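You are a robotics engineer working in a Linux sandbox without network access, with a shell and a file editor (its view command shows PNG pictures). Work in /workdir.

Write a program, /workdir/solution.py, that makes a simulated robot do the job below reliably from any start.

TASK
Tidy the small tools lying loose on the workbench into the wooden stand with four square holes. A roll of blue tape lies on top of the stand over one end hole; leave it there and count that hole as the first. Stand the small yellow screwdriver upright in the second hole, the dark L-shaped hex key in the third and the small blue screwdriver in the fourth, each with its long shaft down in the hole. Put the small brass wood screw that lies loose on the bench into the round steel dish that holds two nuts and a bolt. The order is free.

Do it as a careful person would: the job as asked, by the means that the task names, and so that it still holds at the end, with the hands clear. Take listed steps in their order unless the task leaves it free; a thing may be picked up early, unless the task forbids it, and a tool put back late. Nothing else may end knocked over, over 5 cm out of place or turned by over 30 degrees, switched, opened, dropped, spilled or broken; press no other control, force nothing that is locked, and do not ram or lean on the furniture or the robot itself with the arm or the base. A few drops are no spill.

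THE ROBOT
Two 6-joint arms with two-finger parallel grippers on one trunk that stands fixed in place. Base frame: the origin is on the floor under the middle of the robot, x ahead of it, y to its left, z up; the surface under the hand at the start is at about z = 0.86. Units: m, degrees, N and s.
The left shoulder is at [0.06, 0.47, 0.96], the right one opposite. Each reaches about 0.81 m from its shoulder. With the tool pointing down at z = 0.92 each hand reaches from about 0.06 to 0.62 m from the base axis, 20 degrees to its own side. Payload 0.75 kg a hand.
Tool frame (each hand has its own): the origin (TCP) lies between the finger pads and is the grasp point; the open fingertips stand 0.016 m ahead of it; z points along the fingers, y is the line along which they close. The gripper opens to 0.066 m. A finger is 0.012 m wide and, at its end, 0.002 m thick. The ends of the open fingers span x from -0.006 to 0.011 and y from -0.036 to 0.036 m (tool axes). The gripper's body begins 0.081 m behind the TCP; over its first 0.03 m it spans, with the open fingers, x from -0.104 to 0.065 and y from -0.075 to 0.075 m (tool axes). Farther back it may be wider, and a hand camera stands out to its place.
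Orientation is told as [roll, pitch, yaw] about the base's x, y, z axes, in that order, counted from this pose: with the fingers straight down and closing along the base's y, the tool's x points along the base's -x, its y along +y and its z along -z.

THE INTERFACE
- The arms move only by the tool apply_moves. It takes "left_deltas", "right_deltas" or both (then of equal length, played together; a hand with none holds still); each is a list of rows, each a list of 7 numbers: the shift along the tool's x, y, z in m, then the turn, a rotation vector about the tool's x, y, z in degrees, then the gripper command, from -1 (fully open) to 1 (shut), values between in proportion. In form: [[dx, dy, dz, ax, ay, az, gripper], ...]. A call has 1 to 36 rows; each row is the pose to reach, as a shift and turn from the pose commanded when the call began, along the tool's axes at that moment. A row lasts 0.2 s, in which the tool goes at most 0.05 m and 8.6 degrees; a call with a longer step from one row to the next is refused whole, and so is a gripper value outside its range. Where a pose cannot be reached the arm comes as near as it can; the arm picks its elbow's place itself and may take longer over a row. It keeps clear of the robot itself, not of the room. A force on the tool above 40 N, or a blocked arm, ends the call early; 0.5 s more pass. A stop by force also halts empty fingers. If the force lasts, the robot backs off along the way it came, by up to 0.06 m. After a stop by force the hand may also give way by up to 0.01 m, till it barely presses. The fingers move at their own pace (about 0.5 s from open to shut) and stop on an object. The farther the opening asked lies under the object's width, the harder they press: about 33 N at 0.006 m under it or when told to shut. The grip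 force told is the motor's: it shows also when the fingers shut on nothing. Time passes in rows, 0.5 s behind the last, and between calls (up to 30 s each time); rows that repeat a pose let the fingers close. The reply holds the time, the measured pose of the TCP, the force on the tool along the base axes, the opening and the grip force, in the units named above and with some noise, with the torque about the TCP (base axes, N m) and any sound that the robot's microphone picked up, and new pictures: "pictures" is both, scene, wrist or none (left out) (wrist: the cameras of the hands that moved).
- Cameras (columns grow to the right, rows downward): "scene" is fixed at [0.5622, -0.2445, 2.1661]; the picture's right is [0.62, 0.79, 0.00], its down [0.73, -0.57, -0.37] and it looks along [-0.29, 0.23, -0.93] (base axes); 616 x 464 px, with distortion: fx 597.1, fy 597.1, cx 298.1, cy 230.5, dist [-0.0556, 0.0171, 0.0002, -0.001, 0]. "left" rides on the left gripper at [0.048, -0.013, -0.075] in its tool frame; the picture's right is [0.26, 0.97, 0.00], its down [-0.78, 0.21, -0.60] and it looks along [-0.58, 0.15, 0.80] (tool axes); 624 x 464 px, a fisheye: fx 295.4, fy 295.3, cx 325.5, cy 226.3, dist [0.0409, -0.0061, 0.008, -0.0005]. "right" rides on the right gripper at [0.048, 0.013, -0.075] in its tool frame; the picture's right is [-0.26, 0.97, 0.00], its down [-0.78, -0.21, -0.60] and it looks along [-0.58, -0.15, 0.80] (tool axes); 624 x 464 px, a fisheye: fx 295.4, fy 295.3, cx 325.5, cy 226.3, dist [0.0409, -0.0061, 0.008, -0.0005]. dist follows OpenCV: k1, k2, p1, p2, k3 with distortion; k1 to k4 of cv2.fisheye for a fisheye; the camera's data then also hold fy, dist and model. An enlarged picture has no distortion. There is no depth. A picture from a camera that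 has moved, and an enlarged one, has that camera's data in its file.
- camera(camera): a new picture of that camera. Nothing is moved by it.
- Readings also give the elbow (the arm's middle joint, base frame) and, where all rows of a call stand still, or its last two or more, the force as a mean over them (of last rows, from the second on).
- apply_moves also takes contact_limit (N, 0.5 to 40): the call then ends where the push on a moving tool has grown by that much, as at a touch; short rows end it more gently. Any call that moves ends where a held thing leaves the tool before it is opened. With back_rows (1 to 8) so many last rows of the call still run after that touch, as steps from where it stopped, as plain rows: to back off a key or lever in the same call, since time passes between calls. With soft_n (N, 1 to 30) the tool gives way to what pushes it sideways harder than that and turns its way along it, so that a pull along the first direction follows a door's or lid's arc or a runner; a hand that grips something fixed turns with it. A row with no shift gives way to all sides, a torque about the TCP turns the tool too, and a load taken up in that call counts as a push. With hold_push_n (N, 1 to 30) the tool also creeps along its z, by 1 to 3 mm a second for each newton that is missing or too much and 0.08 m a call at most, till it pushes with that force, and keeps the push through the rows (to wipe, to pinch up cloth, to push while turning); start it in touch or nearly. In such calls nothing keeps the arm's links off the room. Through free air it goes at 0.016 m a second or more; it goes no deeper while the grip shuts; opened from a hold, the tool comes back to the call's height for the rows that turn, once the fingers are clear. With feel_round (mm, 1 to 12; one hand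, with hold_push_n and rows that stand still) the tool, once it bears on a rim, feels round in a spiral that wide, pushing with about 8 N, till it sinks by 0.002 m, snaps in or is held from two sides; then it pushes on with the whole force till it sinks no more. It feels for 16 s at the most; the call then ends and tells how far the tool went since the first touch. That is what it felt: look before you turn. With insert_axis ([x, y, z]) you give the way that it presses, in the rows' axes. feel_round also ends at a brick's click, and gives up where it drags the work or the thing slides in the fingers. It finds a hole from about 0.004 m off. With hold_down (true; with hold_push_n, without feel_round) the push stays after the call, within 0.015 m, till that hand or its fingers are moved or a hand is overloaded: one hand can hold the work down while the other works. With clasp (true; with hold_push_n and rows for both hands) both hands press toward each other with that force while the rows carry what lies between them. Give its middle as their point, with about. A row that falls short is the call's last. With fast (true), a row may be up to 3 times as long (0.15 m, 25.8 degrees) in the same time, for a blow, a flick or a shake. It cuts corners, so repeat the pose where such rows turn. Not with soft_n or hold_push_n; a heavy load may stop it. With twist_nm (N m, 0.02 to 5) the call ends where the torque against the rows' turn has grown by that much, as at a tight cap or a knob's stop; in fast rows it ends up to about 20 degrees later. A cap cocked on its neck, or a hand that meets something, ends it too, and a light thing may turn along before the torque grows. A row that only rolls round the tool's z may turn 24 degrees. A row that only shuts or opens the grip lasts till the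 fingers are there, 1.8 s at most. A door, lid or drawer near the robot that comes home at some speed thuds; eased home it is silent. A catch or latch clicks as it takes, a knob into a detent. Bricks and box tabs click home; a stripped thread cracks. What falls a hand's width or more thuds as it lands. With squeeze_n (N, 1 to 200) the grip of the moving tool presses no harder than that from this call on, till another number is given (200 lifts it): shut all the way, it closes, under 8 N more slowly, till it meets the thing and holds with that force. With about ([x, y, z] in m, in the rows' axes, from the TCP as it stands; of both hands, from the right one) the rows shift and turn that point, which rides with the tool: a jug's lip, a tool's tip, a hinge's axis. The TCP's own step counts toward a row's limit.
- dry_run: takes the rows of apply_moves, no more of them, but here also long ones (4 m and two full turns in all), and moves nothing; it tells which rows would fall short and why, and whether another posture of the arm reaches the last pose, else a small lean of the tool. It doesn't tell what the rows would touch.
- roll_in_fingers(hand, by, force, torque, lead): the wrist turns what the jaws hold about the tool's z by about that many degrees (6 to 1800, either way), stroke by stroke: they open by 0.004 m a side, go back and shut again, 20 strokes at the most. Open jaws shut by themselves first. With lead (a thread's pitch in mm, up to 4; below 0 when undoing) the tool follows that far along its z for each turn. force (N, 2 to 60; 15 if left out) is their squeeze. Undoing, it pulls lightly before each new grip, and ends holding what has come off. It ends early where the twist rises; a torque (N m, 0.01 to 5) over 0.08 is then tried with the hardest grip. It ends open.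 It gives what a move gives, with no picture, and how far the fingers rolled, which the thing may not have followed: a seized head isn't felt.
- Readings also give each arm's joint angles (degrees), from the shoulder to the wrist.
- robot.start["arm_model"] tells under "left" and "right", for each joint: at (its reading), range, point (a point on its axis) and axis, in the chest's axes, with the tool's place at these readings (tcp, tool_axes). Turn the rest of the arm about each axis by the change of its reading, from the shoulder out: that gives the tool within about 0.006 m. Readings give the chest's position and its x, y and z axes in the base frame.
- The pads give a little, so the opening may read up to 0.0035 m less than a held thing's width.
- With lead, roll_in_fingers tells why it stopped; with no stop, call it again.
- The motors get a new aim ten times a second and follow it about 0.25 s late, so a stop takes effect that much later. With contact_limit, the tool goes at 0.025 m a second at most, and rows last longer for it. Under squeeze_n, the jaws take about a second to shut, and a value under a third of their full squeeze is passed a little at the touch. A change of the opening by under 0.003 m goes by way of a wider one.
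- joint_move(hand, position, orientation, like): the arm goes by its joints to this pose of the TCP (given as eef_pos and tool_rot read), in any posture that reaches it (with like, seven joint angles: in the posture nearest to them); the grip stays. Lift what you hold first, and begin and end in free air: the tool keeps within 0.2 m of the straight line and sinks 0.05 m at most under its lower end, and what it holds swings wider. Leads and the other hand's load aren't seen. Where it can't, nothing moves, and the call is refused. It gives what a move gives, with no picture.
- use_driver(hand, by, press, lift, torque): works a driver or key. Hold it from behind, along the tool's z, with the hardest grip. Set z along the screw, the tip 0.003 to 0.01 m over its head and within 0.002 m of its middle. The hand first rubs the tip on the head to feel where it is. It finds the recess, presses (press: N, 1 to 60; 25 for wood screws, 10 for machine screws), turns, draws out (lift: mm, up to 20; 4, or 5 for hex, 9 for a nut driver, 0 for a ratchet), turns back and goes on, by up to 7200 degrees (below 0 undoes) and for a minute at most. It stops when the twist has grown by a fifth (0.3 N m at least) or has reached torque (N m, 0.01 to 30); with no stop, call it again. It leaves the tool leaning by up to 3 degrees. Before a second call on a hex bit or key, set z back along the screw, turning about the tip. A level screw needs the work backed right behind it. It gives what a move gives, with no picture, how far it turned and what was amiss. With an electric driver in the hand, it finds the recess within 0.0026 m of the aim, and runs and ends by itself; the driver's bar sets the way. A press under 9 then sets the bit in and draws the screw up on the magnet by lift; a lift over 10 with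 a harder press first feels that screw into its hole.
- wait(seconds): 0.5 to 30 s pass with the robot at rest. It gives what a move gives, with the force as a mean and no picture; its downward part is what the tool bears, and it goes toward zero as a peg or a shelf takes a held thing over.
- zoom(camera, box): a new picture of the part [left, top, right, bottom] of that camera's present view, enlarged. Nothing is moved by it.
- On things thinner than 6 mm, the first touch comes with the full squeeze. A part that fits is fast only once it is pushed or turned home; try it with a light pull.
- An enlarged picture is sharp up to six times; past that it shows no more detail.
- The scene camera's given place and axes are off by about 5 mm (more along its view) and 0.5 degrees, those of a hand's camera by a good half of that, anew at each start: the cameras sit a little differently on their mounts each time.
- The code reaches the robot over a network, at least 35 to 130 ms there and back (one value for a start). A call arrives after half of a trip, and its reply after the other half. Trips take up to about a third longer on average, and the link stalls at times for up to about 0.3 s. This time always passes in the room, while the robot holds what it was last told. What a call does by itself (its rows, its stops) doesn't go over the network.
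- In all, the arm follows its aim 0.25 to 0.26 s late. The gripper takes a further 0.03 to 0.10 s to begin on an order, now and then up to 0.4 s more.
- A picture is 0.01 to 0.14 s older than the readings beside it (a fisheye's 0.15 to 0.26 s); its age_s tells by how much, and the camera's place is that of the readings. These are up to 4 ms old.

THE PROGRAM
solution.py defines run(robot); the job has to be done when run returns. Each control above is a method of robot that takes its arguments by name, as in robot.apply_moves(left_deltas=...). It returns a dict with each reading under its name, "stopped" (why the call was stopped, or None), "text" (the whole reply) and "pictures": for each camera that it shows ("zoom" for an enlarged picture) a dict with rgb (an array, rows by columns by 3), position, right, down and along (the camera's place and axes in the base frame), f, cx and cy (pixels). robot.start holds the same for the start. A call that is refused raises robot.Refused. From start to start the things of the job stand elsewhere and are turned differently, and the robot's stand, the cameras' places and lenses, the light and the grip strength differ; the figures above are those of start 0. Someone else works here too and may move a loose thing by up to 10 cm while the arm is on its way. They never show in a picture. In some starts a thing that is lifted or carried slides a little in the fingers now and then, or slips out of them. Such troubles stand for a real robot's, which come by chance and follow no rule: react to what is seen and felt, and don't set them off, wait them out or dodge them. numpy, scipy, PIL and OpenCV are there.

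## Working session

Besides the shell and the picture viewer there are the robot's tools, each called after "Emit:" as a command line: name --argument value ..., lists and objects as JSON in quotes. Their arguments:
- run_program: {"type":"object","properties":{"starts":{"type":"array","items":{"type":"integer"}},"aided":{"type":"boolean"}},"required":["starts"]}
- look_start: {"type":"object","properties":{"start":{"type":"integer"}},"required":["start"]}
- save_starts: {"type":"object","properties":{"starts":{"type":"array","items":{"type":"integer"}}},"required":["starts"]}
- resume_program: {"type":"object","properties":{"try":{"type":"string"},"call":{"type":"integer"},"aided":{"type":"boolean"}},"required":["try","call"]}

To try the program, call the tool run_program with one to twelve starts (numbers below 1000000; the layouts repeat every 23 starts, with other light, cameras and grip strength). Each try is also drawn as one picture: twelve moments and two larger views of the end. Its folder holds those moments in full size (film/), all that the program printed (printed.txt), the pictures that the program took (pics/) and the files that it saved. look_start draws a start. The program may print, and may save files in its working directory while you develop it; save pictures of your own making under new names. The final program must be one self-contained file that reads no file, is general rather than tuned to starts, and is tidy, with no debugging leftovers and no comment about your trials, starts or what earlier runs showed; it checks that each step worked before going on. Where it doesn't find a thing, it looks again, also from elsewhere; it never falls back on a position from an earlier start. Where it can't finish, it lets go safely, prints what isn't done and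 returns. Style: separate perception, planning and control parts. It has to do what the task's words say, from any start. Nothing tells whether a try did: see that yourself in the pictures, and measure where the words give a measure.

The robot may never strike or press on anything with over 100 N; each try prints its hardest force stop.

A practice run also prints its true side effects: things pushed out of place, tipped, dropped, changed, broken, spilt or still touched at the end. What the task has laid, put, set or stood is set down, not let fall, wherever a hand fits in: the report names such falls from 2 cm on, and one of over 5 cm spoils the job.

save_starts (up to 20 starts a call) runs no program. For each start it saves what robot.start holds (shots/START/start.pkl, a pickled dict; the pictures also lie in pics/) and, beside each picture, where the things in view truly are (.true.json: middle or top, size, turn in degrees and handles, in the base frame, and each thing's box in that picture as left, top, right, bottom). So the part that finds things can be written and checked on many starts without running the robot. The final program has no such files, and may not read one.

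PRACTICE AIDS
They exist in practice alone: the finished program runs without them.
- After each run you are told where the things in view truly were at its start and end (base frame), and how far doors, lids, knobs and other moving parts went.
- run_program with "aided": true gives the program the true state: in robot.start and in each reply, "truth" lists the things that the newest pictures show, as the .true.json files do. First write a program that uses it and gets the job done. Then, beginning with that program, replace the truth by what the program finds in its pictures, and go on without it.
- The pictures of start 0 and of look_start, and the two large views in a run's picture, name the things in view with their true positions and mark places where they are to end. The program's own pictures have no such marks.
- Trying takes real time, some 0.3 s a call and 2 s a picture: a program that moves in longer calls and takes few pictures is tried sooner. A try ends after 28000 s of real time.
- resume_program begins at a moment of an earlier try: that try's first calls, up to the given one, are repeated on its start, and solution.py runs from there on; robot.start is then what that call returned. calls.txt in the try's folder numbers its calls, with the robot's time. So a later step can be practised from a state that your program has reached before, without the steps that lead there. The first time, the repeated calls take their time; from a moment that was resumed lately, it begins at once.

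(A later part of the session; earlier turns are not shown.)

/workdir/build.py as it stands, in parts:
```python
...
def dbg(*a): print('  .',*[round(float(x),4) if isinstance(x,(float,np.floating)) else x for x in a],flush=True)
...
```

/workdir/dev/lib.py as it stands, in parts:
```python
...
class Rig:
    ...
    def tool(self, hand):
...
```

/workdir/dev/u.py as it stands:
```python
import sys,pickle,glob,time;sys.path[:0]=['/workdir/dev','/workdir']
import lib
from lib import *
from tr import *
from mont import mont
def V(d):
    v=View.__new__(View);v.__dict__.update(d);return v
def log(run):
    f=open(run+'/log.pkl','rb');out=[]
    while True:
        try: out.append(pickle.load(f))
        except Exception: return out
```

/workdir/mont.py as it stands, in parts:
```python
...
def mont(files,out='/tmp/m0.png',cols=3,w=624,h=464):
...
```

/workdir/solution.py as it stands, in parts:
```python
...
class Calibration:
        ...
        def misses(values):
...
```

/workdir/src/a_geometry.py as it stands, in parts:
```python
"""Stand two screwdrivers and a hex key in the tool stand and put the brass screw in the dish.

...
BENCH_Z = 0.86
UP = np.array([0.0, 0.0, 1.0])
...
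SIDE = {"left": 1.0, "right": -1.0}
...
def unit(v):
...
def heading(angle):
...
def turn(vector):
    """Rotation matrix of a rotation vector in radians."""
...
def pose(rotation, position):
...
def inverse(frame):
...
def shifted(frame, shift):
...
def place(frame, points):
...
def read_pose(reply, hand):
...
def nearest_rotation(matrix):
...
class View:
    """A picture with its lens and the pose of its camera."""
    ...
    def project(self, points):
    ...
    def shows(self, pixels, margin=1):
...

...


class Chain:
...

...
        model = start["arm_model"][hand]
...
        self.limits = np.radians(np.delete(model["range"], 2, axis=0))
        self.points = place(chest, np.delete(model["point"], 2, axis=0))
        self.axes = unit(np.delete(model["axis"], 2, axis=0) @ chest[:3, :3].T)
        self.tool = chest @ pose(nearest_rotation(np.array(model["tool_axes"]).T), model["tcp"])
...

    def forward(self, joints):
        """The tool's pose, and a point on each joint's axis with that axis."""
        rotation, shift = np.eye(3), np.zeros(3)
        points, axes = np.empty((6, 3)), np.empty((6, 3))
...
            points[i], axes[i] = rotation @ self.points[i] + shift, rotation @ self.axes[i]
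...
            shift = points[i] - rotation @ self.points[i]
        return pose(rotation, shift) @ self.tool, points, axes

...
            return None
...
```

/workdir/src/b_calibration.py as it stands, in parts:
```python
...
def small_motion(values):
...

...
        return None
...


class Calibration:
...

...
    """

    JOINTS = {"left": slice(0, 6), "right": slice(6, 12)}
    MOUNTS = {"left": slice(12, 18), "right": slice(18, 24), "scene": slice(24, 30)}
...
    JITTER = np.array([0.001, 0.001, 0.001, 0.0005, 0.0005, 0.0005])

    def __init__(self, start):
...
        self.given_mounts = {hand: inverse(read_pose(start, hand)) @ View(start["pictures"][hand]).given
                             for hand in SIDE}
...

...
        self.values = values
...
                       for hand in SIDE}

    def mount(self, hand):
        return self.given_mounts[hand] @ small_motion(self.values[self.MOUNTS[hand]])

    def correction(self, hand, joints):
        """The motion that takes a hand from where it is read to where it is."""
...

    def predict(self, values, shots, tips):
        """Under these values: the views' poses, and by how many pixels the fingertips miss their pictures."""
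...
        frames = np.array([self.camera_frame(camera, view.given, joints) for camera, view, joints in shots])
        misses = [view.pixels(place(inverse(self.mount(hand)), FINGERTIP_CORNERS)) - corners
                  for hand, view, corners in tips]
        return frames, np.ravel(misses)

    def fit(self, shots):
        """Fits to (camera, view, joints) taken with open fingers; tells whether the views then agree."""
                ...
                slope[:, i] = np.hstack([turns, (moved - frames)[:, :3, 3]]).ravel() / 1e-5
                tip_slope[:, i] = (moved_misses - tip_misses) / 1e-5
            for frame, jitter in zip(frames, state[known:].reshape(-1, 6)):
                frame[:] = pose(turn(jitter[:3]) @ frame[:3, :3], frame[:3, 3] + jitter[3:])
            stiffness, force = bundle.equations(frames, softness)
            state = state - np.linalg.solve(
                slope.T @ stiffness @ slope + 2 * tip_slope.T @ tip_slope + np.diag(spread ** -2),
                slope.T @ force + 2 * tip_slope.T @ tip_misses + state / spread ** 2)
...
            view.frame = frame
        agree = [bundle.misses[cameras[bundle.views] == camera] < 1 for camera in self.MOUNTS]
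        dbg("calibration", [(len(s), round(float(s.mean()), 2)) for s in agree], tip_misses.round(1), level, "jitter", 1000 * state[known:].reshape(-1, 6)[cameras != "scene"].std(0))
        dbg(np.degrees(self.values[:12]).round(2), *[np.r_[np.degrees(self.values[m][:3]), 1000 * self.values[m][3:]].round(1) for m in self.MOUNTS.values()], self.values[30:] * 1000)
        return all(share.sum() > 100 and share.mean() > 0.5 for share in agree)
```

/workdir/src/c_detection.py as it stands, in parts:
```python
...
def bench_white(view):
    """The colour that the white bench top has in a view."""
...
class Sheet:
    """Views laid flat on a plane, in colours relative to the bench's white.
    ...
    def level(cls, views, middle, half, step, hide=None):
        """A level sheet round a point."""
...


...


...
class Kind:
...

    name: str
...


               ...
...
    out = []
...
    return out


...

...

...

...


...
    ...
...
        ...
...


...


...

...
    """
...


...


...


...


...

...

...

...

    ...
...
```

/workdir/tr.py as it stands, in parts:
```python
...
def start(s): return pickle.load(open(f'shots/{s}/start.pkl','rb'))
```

```bash
cd /workdir; python3 - <<'E'
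s=open('src/a_geometry.py').read()
s=s[:s.index('class Chain')]+'''def angle_about(axis, a, b):
    """The turn about an axis that takes direction a toward direction b."""
    return np.arctan2(np.linalg.det([axis, a, b]), a @ b - (a @ axis) * (b @ axis))


class Chain:
    """Kinematics of one arm from the robot's model, with offsets of its joints and a shift of its foot."""

    def __init__(self, start, hand, offsets=0.0, shift=0.0):
        model = start["arm_model"][hand]
        chest = pose(np.array(start["chest axes"], float).T, np.add(start["chest position"], shift))
        self.limits = np.radians(np.delete(model["range"], 2, axis=0))
        self.points = place(chest, np.delete(model["point"], 2, axis=0))
        self.axes = unit(np.delete(model["axis"], 2, axis=0) @ chest[:3, :3].T)
        self.tool = chest @ pose(nearest_rotation(np.array(model["tool_axes"]).T), model["tcp"])
        self.tool, self.points, self.axes = self.forward(offsets - np.radians(np.delete(model["at"], 2)))
        ahead = np.cross(self.axes[1], UP)
        self.ahead = ahead * np.sign(ahead[0])
        self.wrist_axes = nearest_rotation(np.column_stack([*self.axes[3:5], np.cross(*self.axes[3:5])]))

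    def forward(self, joints):
        """The tool's pose, and a point on each joint's axis with that axis."""
        rotation, shift = np.eye(3), np.zeros(3)
        points, axes = np.empty((6, 3)), np.empty((6, 3))
        for i, angle in enumerate(joints):
            points[i], axes[i] = rotation @ self.points[i] + shift, rotation @ self.axes[i]
            rotation = rotation @ turn(self.axes[i] * angle)
            shift = points[i] - rotation @ self.points[i]
        return pose(rotation, shift) @ self.tool, points, axes

    def solve(self, goal):
        """The joint angles that reach a pose with the elbow up and the wrist bent forward, or None."""
        axes, (shoulder, elbow, wrist) = self.axes, self.points[[1, 2, 4]]
        upper, lower = elbow - shoulder, wrist - elbow
        reach = place(goal @ inverse(self.tool), wrist) - shoulder
        bend = (reach @ reach - upper @ upper - lower @ lower) / (2 * np.linalg.norm(upper) * np.linalg.norm(lower))
        if abs(bend) >= 1:
            return None
        first = angle_about(axes[0], self.ahead, reach)
        third = np.arccos(bend) - angle_about(axes[2], upper, lower)
        swivel, fold = turn(axes[0] * first), turn(axes[2] * third)
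        second = angle_about(axes[1], upper + fold @ lower, swivel.T @ reach)
        rest = (swivel @ turn(axes[1] * second) @ fold).T @ goal[:3, :3] @ self.tool[:3, :3].T
        rest = self.wrist_axes.T @ rest @ self.wrist_axes
        lead = angle_about(axes[4], axes[3] * np.sign(axes[3] @ axes[5]), axes[5])
        rest = rest @ turn([0, lead, 0])
        return np.array([first, second, third, np.arctan2(rest[1, 0], -rest[2, 0]),
                         np.arccos(np.clip(rest[0, 0], -1, 1)) - lead,
                         np.arctan2(rest[0, 1], rest[0, 2]) * np.sign(axes[3] @ axes[5])])
'''
open('src/a_geometry.py','w').write(s)
s=open('src/b_calibration.py').read()
a=s.index('class Calibration');b=s.index('    def predict')
s=s[:a]+'''def bench_level(points):
    """The height of the lowest level on which many of the points lie, or None."""
    heights = points[np.abs(points[:, 2] - BENCH_Z) < 0.04, 2]
    crowd = np.array([np.sum(np.abs(heights - height) < 0.001) for height in heights])
    if len(heights) == 0 or crowd.max() < 15:
        return None
    lowest = heights[crowd > 0.3 * crowd.max()].min()
    return np.median(heights[np.abs(heights - lowest - 0.001) < 0.003])


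class Calibration:
    """Offsets of the arms' joints and feet and of the cameras' mounts, fitted to what the cameras see.

    Heights are counted so that the bench top, as it is measured, lies at BENCH_Z.
    """

    JOINTS = {"left": slice(0, 6), "right": slice(6, 12)}
    MOUNTS = {"left": slice(12, 18), "right": slice(18, 24), "scene": slice(24, 30)}
    FEET = {"left": slice(30, 33), "right": slice(33, 36)}
    SPREAD = np.concatenate([np.radians([0.5, 0.5, 0.5, 3, 3, 3] * 2), [0.005, 0.005, 0.005, 0.003, 0.003, 0.005] * 2,
                             [0.009, 0.009, 0.009, 0.005, 0.005, 0.012], [0.003] * 6])
    JITTER = np.array([0.001, 0.001, 0.001, 0.0005, 0.0005, 0.0005])

    def __init__(self, start):
        self.start = start
        self.read_chains = {hand: Chain(start, hand) for hand in SIDE}
        self.given_mounts = {hand: inverse(read_pose(start, hand)) @ View(start["pictures"][hand]).given
                             for hand in SIDE}
        self.rise = np.zeros(3)
        self.adopt(np.zeros(len(self.SPREAD)))

    def adopt(self, values):
        self.values = values
        self.chains = {hand: Chain(self.start, hand, values[self.JOINTS[hand]], values[self.FEET[hand]] + self.rise)
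                       for hand in SIDE}

    def mount(self, hand):
        return self.given_mounts[hand] @ small_motion(self.values[self.MOUNTS[hand]])

    def correction(self, hand, joints):
        """The motion that takes a hand from where it is read to where it is."""
        return self.chains[hand].forward(joints)[0] @ inverse(self.read_chains[hand].forward(joints)[0])

    def camera_frame(self, camera, given, joints):
        frame = given @ small_motion(self.values[self.MOUNTS[camera]])
        return shifted(frame, self.rise) if camera == "scene" else self.correction(camera, joints) @ frame

'''+s[b:]
s=s.replace('''pictures."""
        self.values = values
''','''pictures."""
        self.adopt(values)
''')
a=s.index('        self.values = state[:known]');b=s.index('        dbg("calibration"')
s=s[:a]+'''        level = bench_level(bundle.points[bundle.total(1.0 * (bundle.misses < 1)) >= 3])
        if level is not None:
            self.rise = self.rise + (BENCH_Z - level) * UP
        for (_, view, _), frame in zip(shots, self.predict(state[:known], shots, tips)[0]):
            view.frame = frame
        agree = [bundle.misses[cameras[bundle.views] == camera] < 1 for camera in self.MOUNTS]
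'''+s[b:].replace('"jitter",','level, "jitter",')
open('src/b_calibration.py','w').write(s)
E
cat >> src/c_detection.py <<'E'


def ramp(values, low, high):
    return np.clip((values - low) / (high - low), 0, 1).astype(np.float32)


def disc(diameter, step):
    size = int(round(diameter / step)) | 1
    return cv2.getStructuringElement(cv2.MORPH_ELLIPSE, (size, size))


def thin_darkness(channel, step):
    """How much darker than their surroundings narrow things are, with their gleams filled in."""
    around = cv2.morphologyEx(channel, cv2.MORPH_CLOSE, disc(0.011, step))
    return 1 - cv2.morphologyEx(channel, cv2.MORPH_OPEN, disc(0.003, step)) / np.maximum(around, 0.05), around


def evidence(sheet, look):
    """How well each cell of a sheet fits a look, from 0 to 1."""
    red, green, blue = np.where(sheet.seen, np.moveaxis(sheet.rgb, -1, 0), np.float32(0))
    if look in ("cyan", "navy"):
        greenish = ramp((green - red) / np.maximum(blue - red, 0.02), 0.36, 0.48)
        return ramp((blue - red) / (blue + 0.06), 0.25, 0.45) * (greenish if look == "cyan" else 1 - greenish)
    if look == "yellow":
        return ramp((green - blue) / (green + 0.03), 0.48, 0.62) * ramp(green / (red + 0.01), 0.58, 0.66)
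    if look == "steel":
        contrast, around = thin_darkness(red, sheet.step)
        return ramp(contrast, 0.1, 0.4) * ramp(around, 0.15, 0.25)
    if look == "brass":
        return ramp(thin_darkness(blue, sheet.step)[0], 0.3, 0.6) * evidence(sheet, "golden")
    if look == "golden":
        return ramp((green - blue) / (green + 0.04), 0.1, 0.28) * ramp(green / (red + 0.01), 0.55, 0.65)
    wood = cv2.morphologyEx(red, cv2.MORPH_CLOSE, np.ones_like(disc(0.036, sheet.step)))
    return ramp(1 - red / np.maximum(wood, 0.05), 0.25, 0.6) * ramp(wood, 0.1, 0.2)


@dataclass(frozen=True)
class Kind:
    """A slim thing. Its frame has the origin at its butt and x toward its tip; lying, z is up."""

    name: str
    length: float
    radius: float
    handle: float
    shaft_width: float
    grip_places: tuple
    outline: tuple  # for each look: its weight and its boxes as (from x, to x, from y, to y) in mm


HEX_KEY = Kind("hex key", 0.093, 0.0028, 0.0, 0.0055, (0.018,),
               (("steel", 1.0, ((0, 93, -2.8, 2.8), (0, 5.5, 0, 12.5))),))
YELLOW = Kind("yellow screwdriver", 0.144, 0.0098, 0.078, 0.0046, (0.026, 0.018),
              (("yellow", 0.7, ((0, 43, -9, 9), (43, 57, -6.5, 6.5), (57, 77, -9, 9))),
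               ("steel", 0.3, ((80, 144, -2.5, 2.5),))))
BLUE = Kind("blue screwdriver", 0.155, 0.0087, 0.085, 0.005, (0.034, 0.02),
            (("cyan", 0.7, ((0, 60, -8.5, 8.5), (60, 77, -6, 6), (77, 84, -7.5, 7.5))),
             ("steel", 0.3, ((87, 154, -2.5, 2.5),))))
SCREW = Kind("brass screw", 0.04, 0.003, 0.0, 0.004, (0.014, 0.02),
             (("brass", 1.0, ((0, 3, -3.6, 3.6), (3, 30, -2, 2), (30, 39, -1.3, 1.3))),))
HOLE_NUMBERS = {HEX_KEY: 3, YELLOW: 2, BLUE: 4}
KINDS = (HEX_KEY, YELLOW, BLUE, SCREW)

HOLE_PITCH, HOLE_HALF, HOLE_DEPTH = 0.067, 0.014, 0.078
STAND_TOP, STAND_HALF_WIDTH, STAND_END = BENCH_Z + 0.09, 0.04, 0.045
TAPE_RADIUS, TAPE_TOP = 0.031, STAND_TOP + 0.019
DISH_RADIUS, DISH_FLOOR_RADIUS, DISH_RIM, DISH_FLOOR = 0.074, 0.06, BENCH_Z + 0.042, BENCH_Z + 0.014
OPEN_HOLES = (("hollow", 1.0, tuple((67 * n - 14, 67 * n + 14, -14, 14) for n in (1, 2, 3))),)


def level_frame(origin, angle):
    return pose(turn(angle * UP), origin)


def bearing(frame):
    return np.arctan2(frame[1, 0], frame[0, 0])


def stencils(outline, length, step):
    """For each look of an outline: the look, its weight, the mask of its inside and that of the band round it."""
    reach = np.arange(-round((length / 2 + 0.02) / step), round((length / 2 + 0.02) / step) + 1)
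    x, y = np.meshgrid(1000 * (length / 2 + step * reach), 1000 * step * reach[np.abs(step * reach) < 0.022])
    out = []
    for look, weight, boxes in outline:
        outside = np.min([np.max([x0 - x, x - x1, y0 - y, y - y1], axis=0) for x0, x1, y0, y1 in boxes], axis=0)
        out.append((look, weight, ramp(outside, 500 * step, -500 * step), ramp(outside, 0, 2) * (outside < 5)))
    return out


def fit_outline(sheet, looks, outline, length, middle, angles, slack):
    """The best match of an outline whose middle is within slack of a point: its score and its frame."""
    masks = stencils(outline, length, sheet.step)
    margin = np.round(np.broadcast_to(slack, 2) / sheet.step).astype(int)
    size = np.array(masks[0][2].shape[::-1]) + 2 * margin
    best_score, best_frame = -1.0, None
    for angle in angles:
        spin = turn(angle * UP)[:2, :2]
        warp = np.column_stack([spin, sheet.cells(middle) - spin @ (size - 1) / 2])

        def patch(values):
            return cv2.warpAffine(values, warp, tuple(size), flags=cv2.INTER_LINEAR | cv2.WARP_INVERSE_MAP)

        def mean_under(values, mask):
            return (cv2.matchTemplate(values, mask, cv2.TM_CCORR)
                    / np.maximum(cv2.matchTemplate(seen, mask, cv2.TM_CCORR), 0.6 * mask.sum()))

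        seen, patches = patch(np.float32(sheet.seen)), {look: patch(looks[look]) for look, *_ in masks}
        for flip in (1, -1):
            scores = sum(weight * (mean_under(patches[look], inside[::flip]) - mean_under(patches[look], band[::flip]))
                         for look, weight, inside, band in masks)
            _, score, _, cell = cv2.minMaxLoc(scores)
            if score > best_score:
                centre = sheet.points(sheet.cells(middle) + spin @ (cell - margin))
                best_score, best_frame = score, level_frame(centre - heading(angle) * length / 2, angle)
    return best_score, best_frame


def streaks(values, sheet, length, width, count):
    """Middles and directions of the strongest streaks of about that size."""
    step = 0.0015
    small = cv2.resize(values, None, fx=sheet.step / step, fy=sheet.step / step, interpolation=cv2.INTER_AREA)
    reach = step * np.arange(-round(length / 2 / step) - 6, round(length / 2 / step) + 7)
    x, y = np.meshgrid(reach, reach)
    angles, responses = np.radians(np.arange(0, 180, 5)), []
    for angle in angles:
        along, across = np.abs(x * np.cos(angle) + y * np.sin(angle)), np.abs(y * np.cos(angle) - x * np.sin(angle))
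        inside = (along < length / 2) & (across < width / 2)
        beside = (along < length / 2) & (np.abs(across - width / 2 - 0.004) < 0.002)
        responses.append(cv2.filter2D(small, -1, np.float32(inside / inside.sum() - beside / beside.sum())))
    strongest, direction, found = np.max(responses, axis=0), np.argmax(responses, axis=0), []
    for _ in range(count):
        _, strength, _, cell = cv2.minMaxLoc(strongest)
        if strength < 0.2:
            break
        found.append((sheet.points((np.array(cell) + 0.5) * step / sheet.step), angles[direction[cell[::-1]]]))
        cv2.circle(strongest, cell, int(length / 2 / step), 0, -1)
    return found


def looks_of(sheet, outline):
    return {look: evidence(sheet, look) * sheet.seen for look, _, _ in outline}


def middle_of(kind, frame):
    return place(frame, [kind.length / 2, 0, 0])


def refit(views, kind, frame, slack=0.012, hide=None):
    """The score and frame of a lying thing close to where it is thought to be."""
    sheet = Sheet.level(views, middle_of(kind, frame), kind.length / 2 + slack + 0.03, 0.0005, hide)
    looks, score = looks_of(sheet, kind.outline), 0.0
    for angles, reach in ((np.arange(-12, 13, 3), slack), (np.arange(-2.5, 2.6, 0.5), 0.003)):
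        score, frame = fit_outline(sheet, looks, kind.outline, kind.length, middle_of(kind, frame),
                                   bearing(frame) + np.radians(angles), reach)
    return score, frame


def search(sheet, kind, skip=()):
    """Scores and frames of what could be a thing lying on a level sheet, the best first.

    skip lists the (kind, frame) of things already found, which are painted out.
    """
    looks = looks_of(sheet, kind.outline)
    for other, frame in skip:
        ends = np.round(sheet.cells(place(frame, [[0, 0, 0], [other.length, 0, 0]]))).astype(int)
        for values in looks.values():
            cv2.line(values, tuple(ends[0]), tuple(ends[1]), 0, int(0.009 / sheet.step))
    span, found = kind.handle or kind.length, []
    for middle, angle in streaks(looks[kind.outline[0][0]], sheet, span, 2 * kind.radius, 6):
        fits = [fit_outline(sheet, looks, kind.outline, kind.length, middle + heading(way) * (kind.length - span) / 2,
                            way + np.radians(np.arange(-6, 7, 1.5)), (0.02, 0.006)) for way in (angle, angle + np.pi)]
        found.append(max(fits, key=lambda fit: fit[0]))
    return sorted(found, key=lambda fit: -fit[0])


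def edge_strengths(sheet):
    """The slopes of the log brightness along a sheet's columns and rows."""
    logs = cv2.GaussianBlur(np.log(sheet.rgb.mean(-1) + 0.1), (0, 0), 0.0006 / sheet.step)
    inner = cv2.erode(np.uint8(sheet.seen), disc(0.005, sheet.step))
    return [inner * np.gradient(logs, axis=axis) * 0.001 / sheet.step for axis in (1, 0)]


def sample(values, cells):
    return ndimage.map_coordinates(values, np.moveaxis(cells[..., ::-1], -1, 0), order=1)


def hole_middle(stand, number):
    return place(stand, [HOLE_PITCH * (number - 1), 0, 0])


def refit_stand(views, stand, slack=0.004, hide=None):
    """Moves the stand's frame (origin in the first hole's mouth, x along the row) onto the holes' rims."""
    middle = np.array([2 * HOLE_PITCH, 0])
    sheet = Sheet(views, stand, middle - (0.1, 0.055), middle + (0.1, 0.055), 0.0004, hide)
    slope_x, slope_y = [np.clip(slope, -0.15, 0.15) for slope in edge_strengths(sheet)]
    run = np.linspace(-0.011, 0.011, 12)
    shifts = np.array(list(itertools.product(np.arange(-slack, slack + 1e-6, 0.0004), repeat=2)))
    best_score, best = -1.0, stand
    for angle in np.radians(np.arange(-1.5, 1.6, 0.25)):
        spin, scores = turn(angle * UP)[:2, :2], 0.0
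        for offset, side in itertools.product((-HOLE_PITCH, 0, HOLE_PITCH), (-1, 1)):
            edge = np.full_like(run, side * HOLE_HALF)
            for slope, rim in ((slope_x, (offset + edge, run)), (slope_y, (offset + run, edge))):
                spots = middle + np.column_stack(rim) @ spin.T + shifts[:, None]
                scores = scores + side * sample(slope, (spots - sheet.low) / sheet.step).mean(1) / (12 * 0.15)
        if scores.max() > best_score:
            origin = middle + shifts[np.argmax(scores)] - spin @ middle
            best_score, best = scores.max(), stand @ level_frame([*origin, 0], angle)
    return best_score, best


def whole_bench(views, height, step, hide=None):
    return Sheet.level(views, [0.45, 0.03, height], (0.3, 0.65), step, hide)


def find_stand(views):
    """The stand's frame, from the roll of tape and the three open holes in a row with it, or None."""
    sheet = whole_bench(views, TAPE_TOP, 0.002)
    ring = np.float32(disc(2 * TAPE_RADIUS, sheet.step))
    cv2.circle(ring, (len(ring) // 2,) * 2, int(0.02 / sheet.step), 0, -1)
    rings, fits = cv2.filter2D(evidence(sheet, "navy"), -1, ring / ring.sum()), []
    for _ in range(3):
        _, strength, _, cell = cv2.minMaxLoc(rings)
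        if strength < 0.3:
            break
        cv2.circle(rings, cell, len(ring), 0, -1)
        tape = sheet.points(cell) + (STAND_TOP - TAPE_TOP) * UP
        top = Sheet.level(views, tape, 0.25, 0.001)
        looks = looks_of(top, OPEN_HOLES)
        fits += [fit_outline(top, looks, OPEN_HOLES, 4 * HOLE_PITCH, tape + 2 * HOLE_PITCH * heading(angle),
                             [angle], 0.012) for angle in np.radians(np.arange(0, 360, 2))]
    score, stand = max(fits, key=lambda fit: fit[0], default=(0, None))
    dbg("stand", score)
    return refit_stand(views, stand)[1] if score > 0.4 else None


def find_dish(views, near=None, hide=None):
    """The middle of the dish's rim, or None."""
    step = 0.001
    sheet = whole_bench(views, DISH_RIM, step, hide) if near is None else Sheet.level(views, near, 0.2, step, hide)
    slope_x, slope_y = edge_strengths(sheet)
    power = slope_x ** 2 + slope_y ** 2 + 0.03 ** 2
    reach = np.arange(-80, 81) * step
    x, y = np.meshgrid(reach, reach)
    radius, angle = np.hypot(x, y), np.arctan2(y, x)
    rim, bowl = np.float32(np.abs(radius - DISH_RADIUS) < 0.002), np.float32(radius < DISH_RADIUS - 0.004)

    def total(values, kernel):
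        return cv2.filter2D(np.float32(values), -1, np.float32(kernel), borderType=cv2.BORDER_CONSTANT)

    roundness = (total((slope_x ** 2 - slope_y ** 2) / power, rim * np.cos(2 * angle))
                 + total(2 * slope_x * slope_y / power, rim * np.sin(2 * angle)))
    roundness /= np.maximum(total(sheet.seen, rim), 0.45 * rim.sum())
    top = sheet.rgb.max(-1)
    steel = sheet.seen & (top < 0.85) & (sheet.rgb.min(-1) > 0.65 * top - 0.03)
    greyness = total(steel, bowl) / np.maximum(total(sheet.seen, bowl), 1)
    _, score, _, cell = cv2.minMaxLoc(roundness * ramp(greyness, 0.2, 0.6))
    dbg("dish", score, sheet.points(cell))
    return sheet.points(cell) if score > 0.4 else None


def dish_contents(views, dish):
    """Points on the nuts and the bolt, which are rough against the dish's smooth floor."""
    sheet = Sheet.level(views, [*dish[:2], DISH_FLOOR + 0.006], DISH_RADIUS, 0.0005)
    logs = cv2.GaussianBlur(np.log(sheet.rgb.mean(-1) + 0.1), (0, 0), 0.8)
    roughness = cv2.GaussianBlur(np.abs(logs - ndimage.median_filter(logs, 15)), (0, 0), 3)
    points = sheet.points(4 * np.argwhere(roughness[::4, ::4] > 0.035)[:, ::-1])
    return points[np.linalg.norm(points[:, :2] - dish[:2], axis=1) < DISH_FLOOR_RADIUS - 0.006]


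def find_bench_edge(sheet):
    """The x of the red strip along the bench's front, as a polynomial in y."""
    red, green, blue = np.moveaxis(sheet.rgb, -1, 0)
    strip = cv2.erode(np.uint8((red > 1.35 * green) & (green < 1.35 * blue) & (red > 0.2)), disc(0.005, sheet.step))
    rows = np.flatnonzero(strip.any(1))[::10]
    if len(rows) < 10:
        return None
    x, y, _ = sheet.points(np.column_stack([strip[rows].argmax(1), rows])).T
    half = len(rows) // 2
    slope = np.median((x[-half:] - x[:half]) / (y[-half:] - y[:half]))
    return np.array([slope, np.median(x - slope * y)])


class Clutter:
    """The rest of what is on the bench, as the space through which no camera saw the bare bench."""

    STEP = 0.008
    CORNER = np.array([0.14, -0.85, BENCH_Z + 0.004])

    def __init__(self, views, edge, is_known):
        """views lists (view, mask of what hides the bench); is_known tells which spots are modelled elsewhere."""
        voxels = self.CORNER + self.STEP * np.moveaxis(np.mgrid[:90, :220, :28], 0, -1)
        votes = np.zeros(voxels.shape[:3], int)
        for view, hide in views:
            colours = view.rgb / bench_white(view)
            bare = (colours.min(-1) > 0.8 * colours.max(-1)) & (colours.max(-1) > 0.33)
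            pixels = view.project(voxels)
            shown = view.shows(pixels)
            columns, rows = np.round(pixels[shown]).astype(int).T
            votes[shown] += bare[rows, columns] if hide is None else (bare & (hide == 0))[rows, columns]
        filled = np.logical_and.accumulate(votes < 2, axis=2)
        filled[..., 16:] = False
        ground = voxels[:, :, 0]
        counts = (ground[..., 0] > np.polyval(edge, ground[..., 1]) + 0.03) & ~is_known(ground)
        filled = ndimage.binary_opening(filled & counts[..., None], np.ones((3, 3, 1)))
        self.heights = filled.sum(2) * self.STEP
        self.distances = (ndimage.distance_transform_edt(~filled) - 0.8) * self.STEP

    def distance(self, points):
        cells = np.moveaxis((points - self.CORNER) / self.STEP, -1, 0)
        return ndimage.map_coordinates(self.distances, cells, order=1, mode="nearest")
E
python3 build.py lib; cat > dev/t1.py <<'E'
from u import *
ims=[]
for s in (1,19):
    run=f'runs/005_start{s}';shots=[(c,V(d),j) for c,d,j in pickle.load(open(run+'/data.pkl','rb'))[0]];st=log(run)[0][2]
    cal=Calibration(st);cal.fit(shots)
    for h in SIDE:
        q=np.radians([30,10,80,-100,40,130]);print(np.degrees(cal.chains[h].solve(cal.chains[h].forward(q)[0])))
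    vs=[v for c,v,j in shots if c=='scene'];t=time.time()
    stand=find_stand(vs);print(stand[:3,3],np.degrees(bearing(stand)),refit_stand(vs,stand)[0],time.time()-t);dish=find_dish(vs);print(time.time()-t)
    S=whole_bench(vs,BENCH_Z+.004,.0008);edge=find_bench_edge(S);print(edge);skip=[]
    for k in (YELLOW,BLUE,HEX_KEY,SCREW):
        r=search(S,k,skip);f=r[0][1];f[2,3]=BENCH_Z+k.radius;sc,f=refit(vs,k,f);skip.append((k,f))
        print(k.name,np.array([a for a,b in r]),round(sc,2),middle_of(k,f),np.degrees(bearing(f)).round(1),round(time.time()-t,1))
    C=Clutter([(v,None) for c,v,j in shots],edge,lambda p:p[...,0]<0);print(time.time()-t)
    S=Sheet(vs,pose(np.eye(3),Clutter.CORNER),[0,0],np.array([89,219])*.008,.002);im=np.clip(S.rgb*220,0,255).astype(np.uint8)
    for p in dish_contents(vs,dish):im[tuple(S.cells(p).round().astype(int)[::-1])]=(255,0,255)
    ims+=[np.ascontiguousarray(im.transpose(1,0,2)),cv2.applyColorMap(np.uint8(C.heights/.128*255),cv2.COLORMAP_JET)[...,::-1].copy()]
mont(ims,cols=2,w=880,h=360)
E
python3 dev/t1.py
```

```text
  . calibration [(2778, 0.83), (3577, 0.92), (1395, 0.96)] [ 0.7 -0.2  0.4 -0.7 -1.6 -0.4 -1.1 -0.8] 0.8579 jitter [0.539 0.38  0.317 0.485 0.364 0.273]
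  . [ 0.26  0.27  0.18 -1.65  0.1  -0.08 -0.8   0.21 -0.05  2.95 -0.67 -1.  ] [-0.2  0.2  0.1  0.3 -2.   1.8] [ 0.1  0.1 -0.1 -1.  -0.6  0.3] [ 0.2 -0.2 -0.5  7.2  0.1 12.1] [-0.259 -0.664 -0.535 -1.113 -1.545  1.267]
[  30.007   10.017   79.989 -100.007   40.007  130.009]
[ 29.997  10.     79.994 -99.983  40.    129.983]
  . stand 0.9649
[0.501 0.127 0.95 ] -90.25000000000001 0.9999998 3.0775933265686035
  . dish 0.6601 [0.395 0.445 0.902]
4.13536262512207
[-0.002  0.298]
yellow screwdriver [0.852 0.593 0.536] 0.85 [0.354 0.212 0.87 ] -48.5 8.0
blue screwdriver [0.79  0.543 0.5  ] 0.8 [ 0.31  -0.339  0.869] 87.5 10.5
hex key [0.92  0.793 0.689 0.644 0.612 0.539] 0.13 [0.227 0.678 0.863] 0.0 12.4
brass screw [0.825 0.821 0.659 0.609 0.604 0.596] 0.46 [0.322 0.257 0.863] 130.5 13.9
16.687711715698242
  . calibration [(2224, 0.84), (3439, 0.94), (1244, 0.94)] [-0.  -0.6 -0.1 -0.1 -0.7 -1.   0.7 -0.5] 0.8588 jitter [0.305 0.315 0.277 0.29  0.265 0.236]
  . [-0.36 -0.14 -0.07  0.54  0.95 -2.88 -0.58 -0.09  0.19  2.71  0.09  1.87] [-0.1  0.1  0.3  1.4 -0.1 -1.8] [-0.1 -0.   0.3 -2.6 -1.6 -4. ] [ 0.1 -0.1  0.3 -1.  -0.7  1.1] [-0.874  1.492 -1.133  1.239 -1.772  1.158]
[ 30.005  10.02   79.974 -99.985  40.007 129.984]
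[ 30.      9.996  79.997 -99.987  40.001 129.983]
  . stand 0.973
[0.397 0.177 0.95 ] -90.00000000000001 0.9999998 2.7917871475219727
  . dish 0.6836 [0.278 0.515 0.902]
3.831327199935913
[-0.004  0.194]
yellow screwdriver [0.652 0.441 0.381] 0.65 [0.277 0.352 0.87 ] -4.0 7.7
blue screwdriver [0.805 0.555 0.533] 0.81 [ 0.332 -0.145  0.869] 31.0 10.3
hex key [0.904 0.817 0.781 0.69  0.686 0.634] 0.91 [0.323 0.188 0.863] -80.0 12.2
brass screw [0.753 0.749 0.604 0.582 0.581 0.567] 0.38 [0.262 0.35  0.863] 179.0 13.6
16.34789228439331
```

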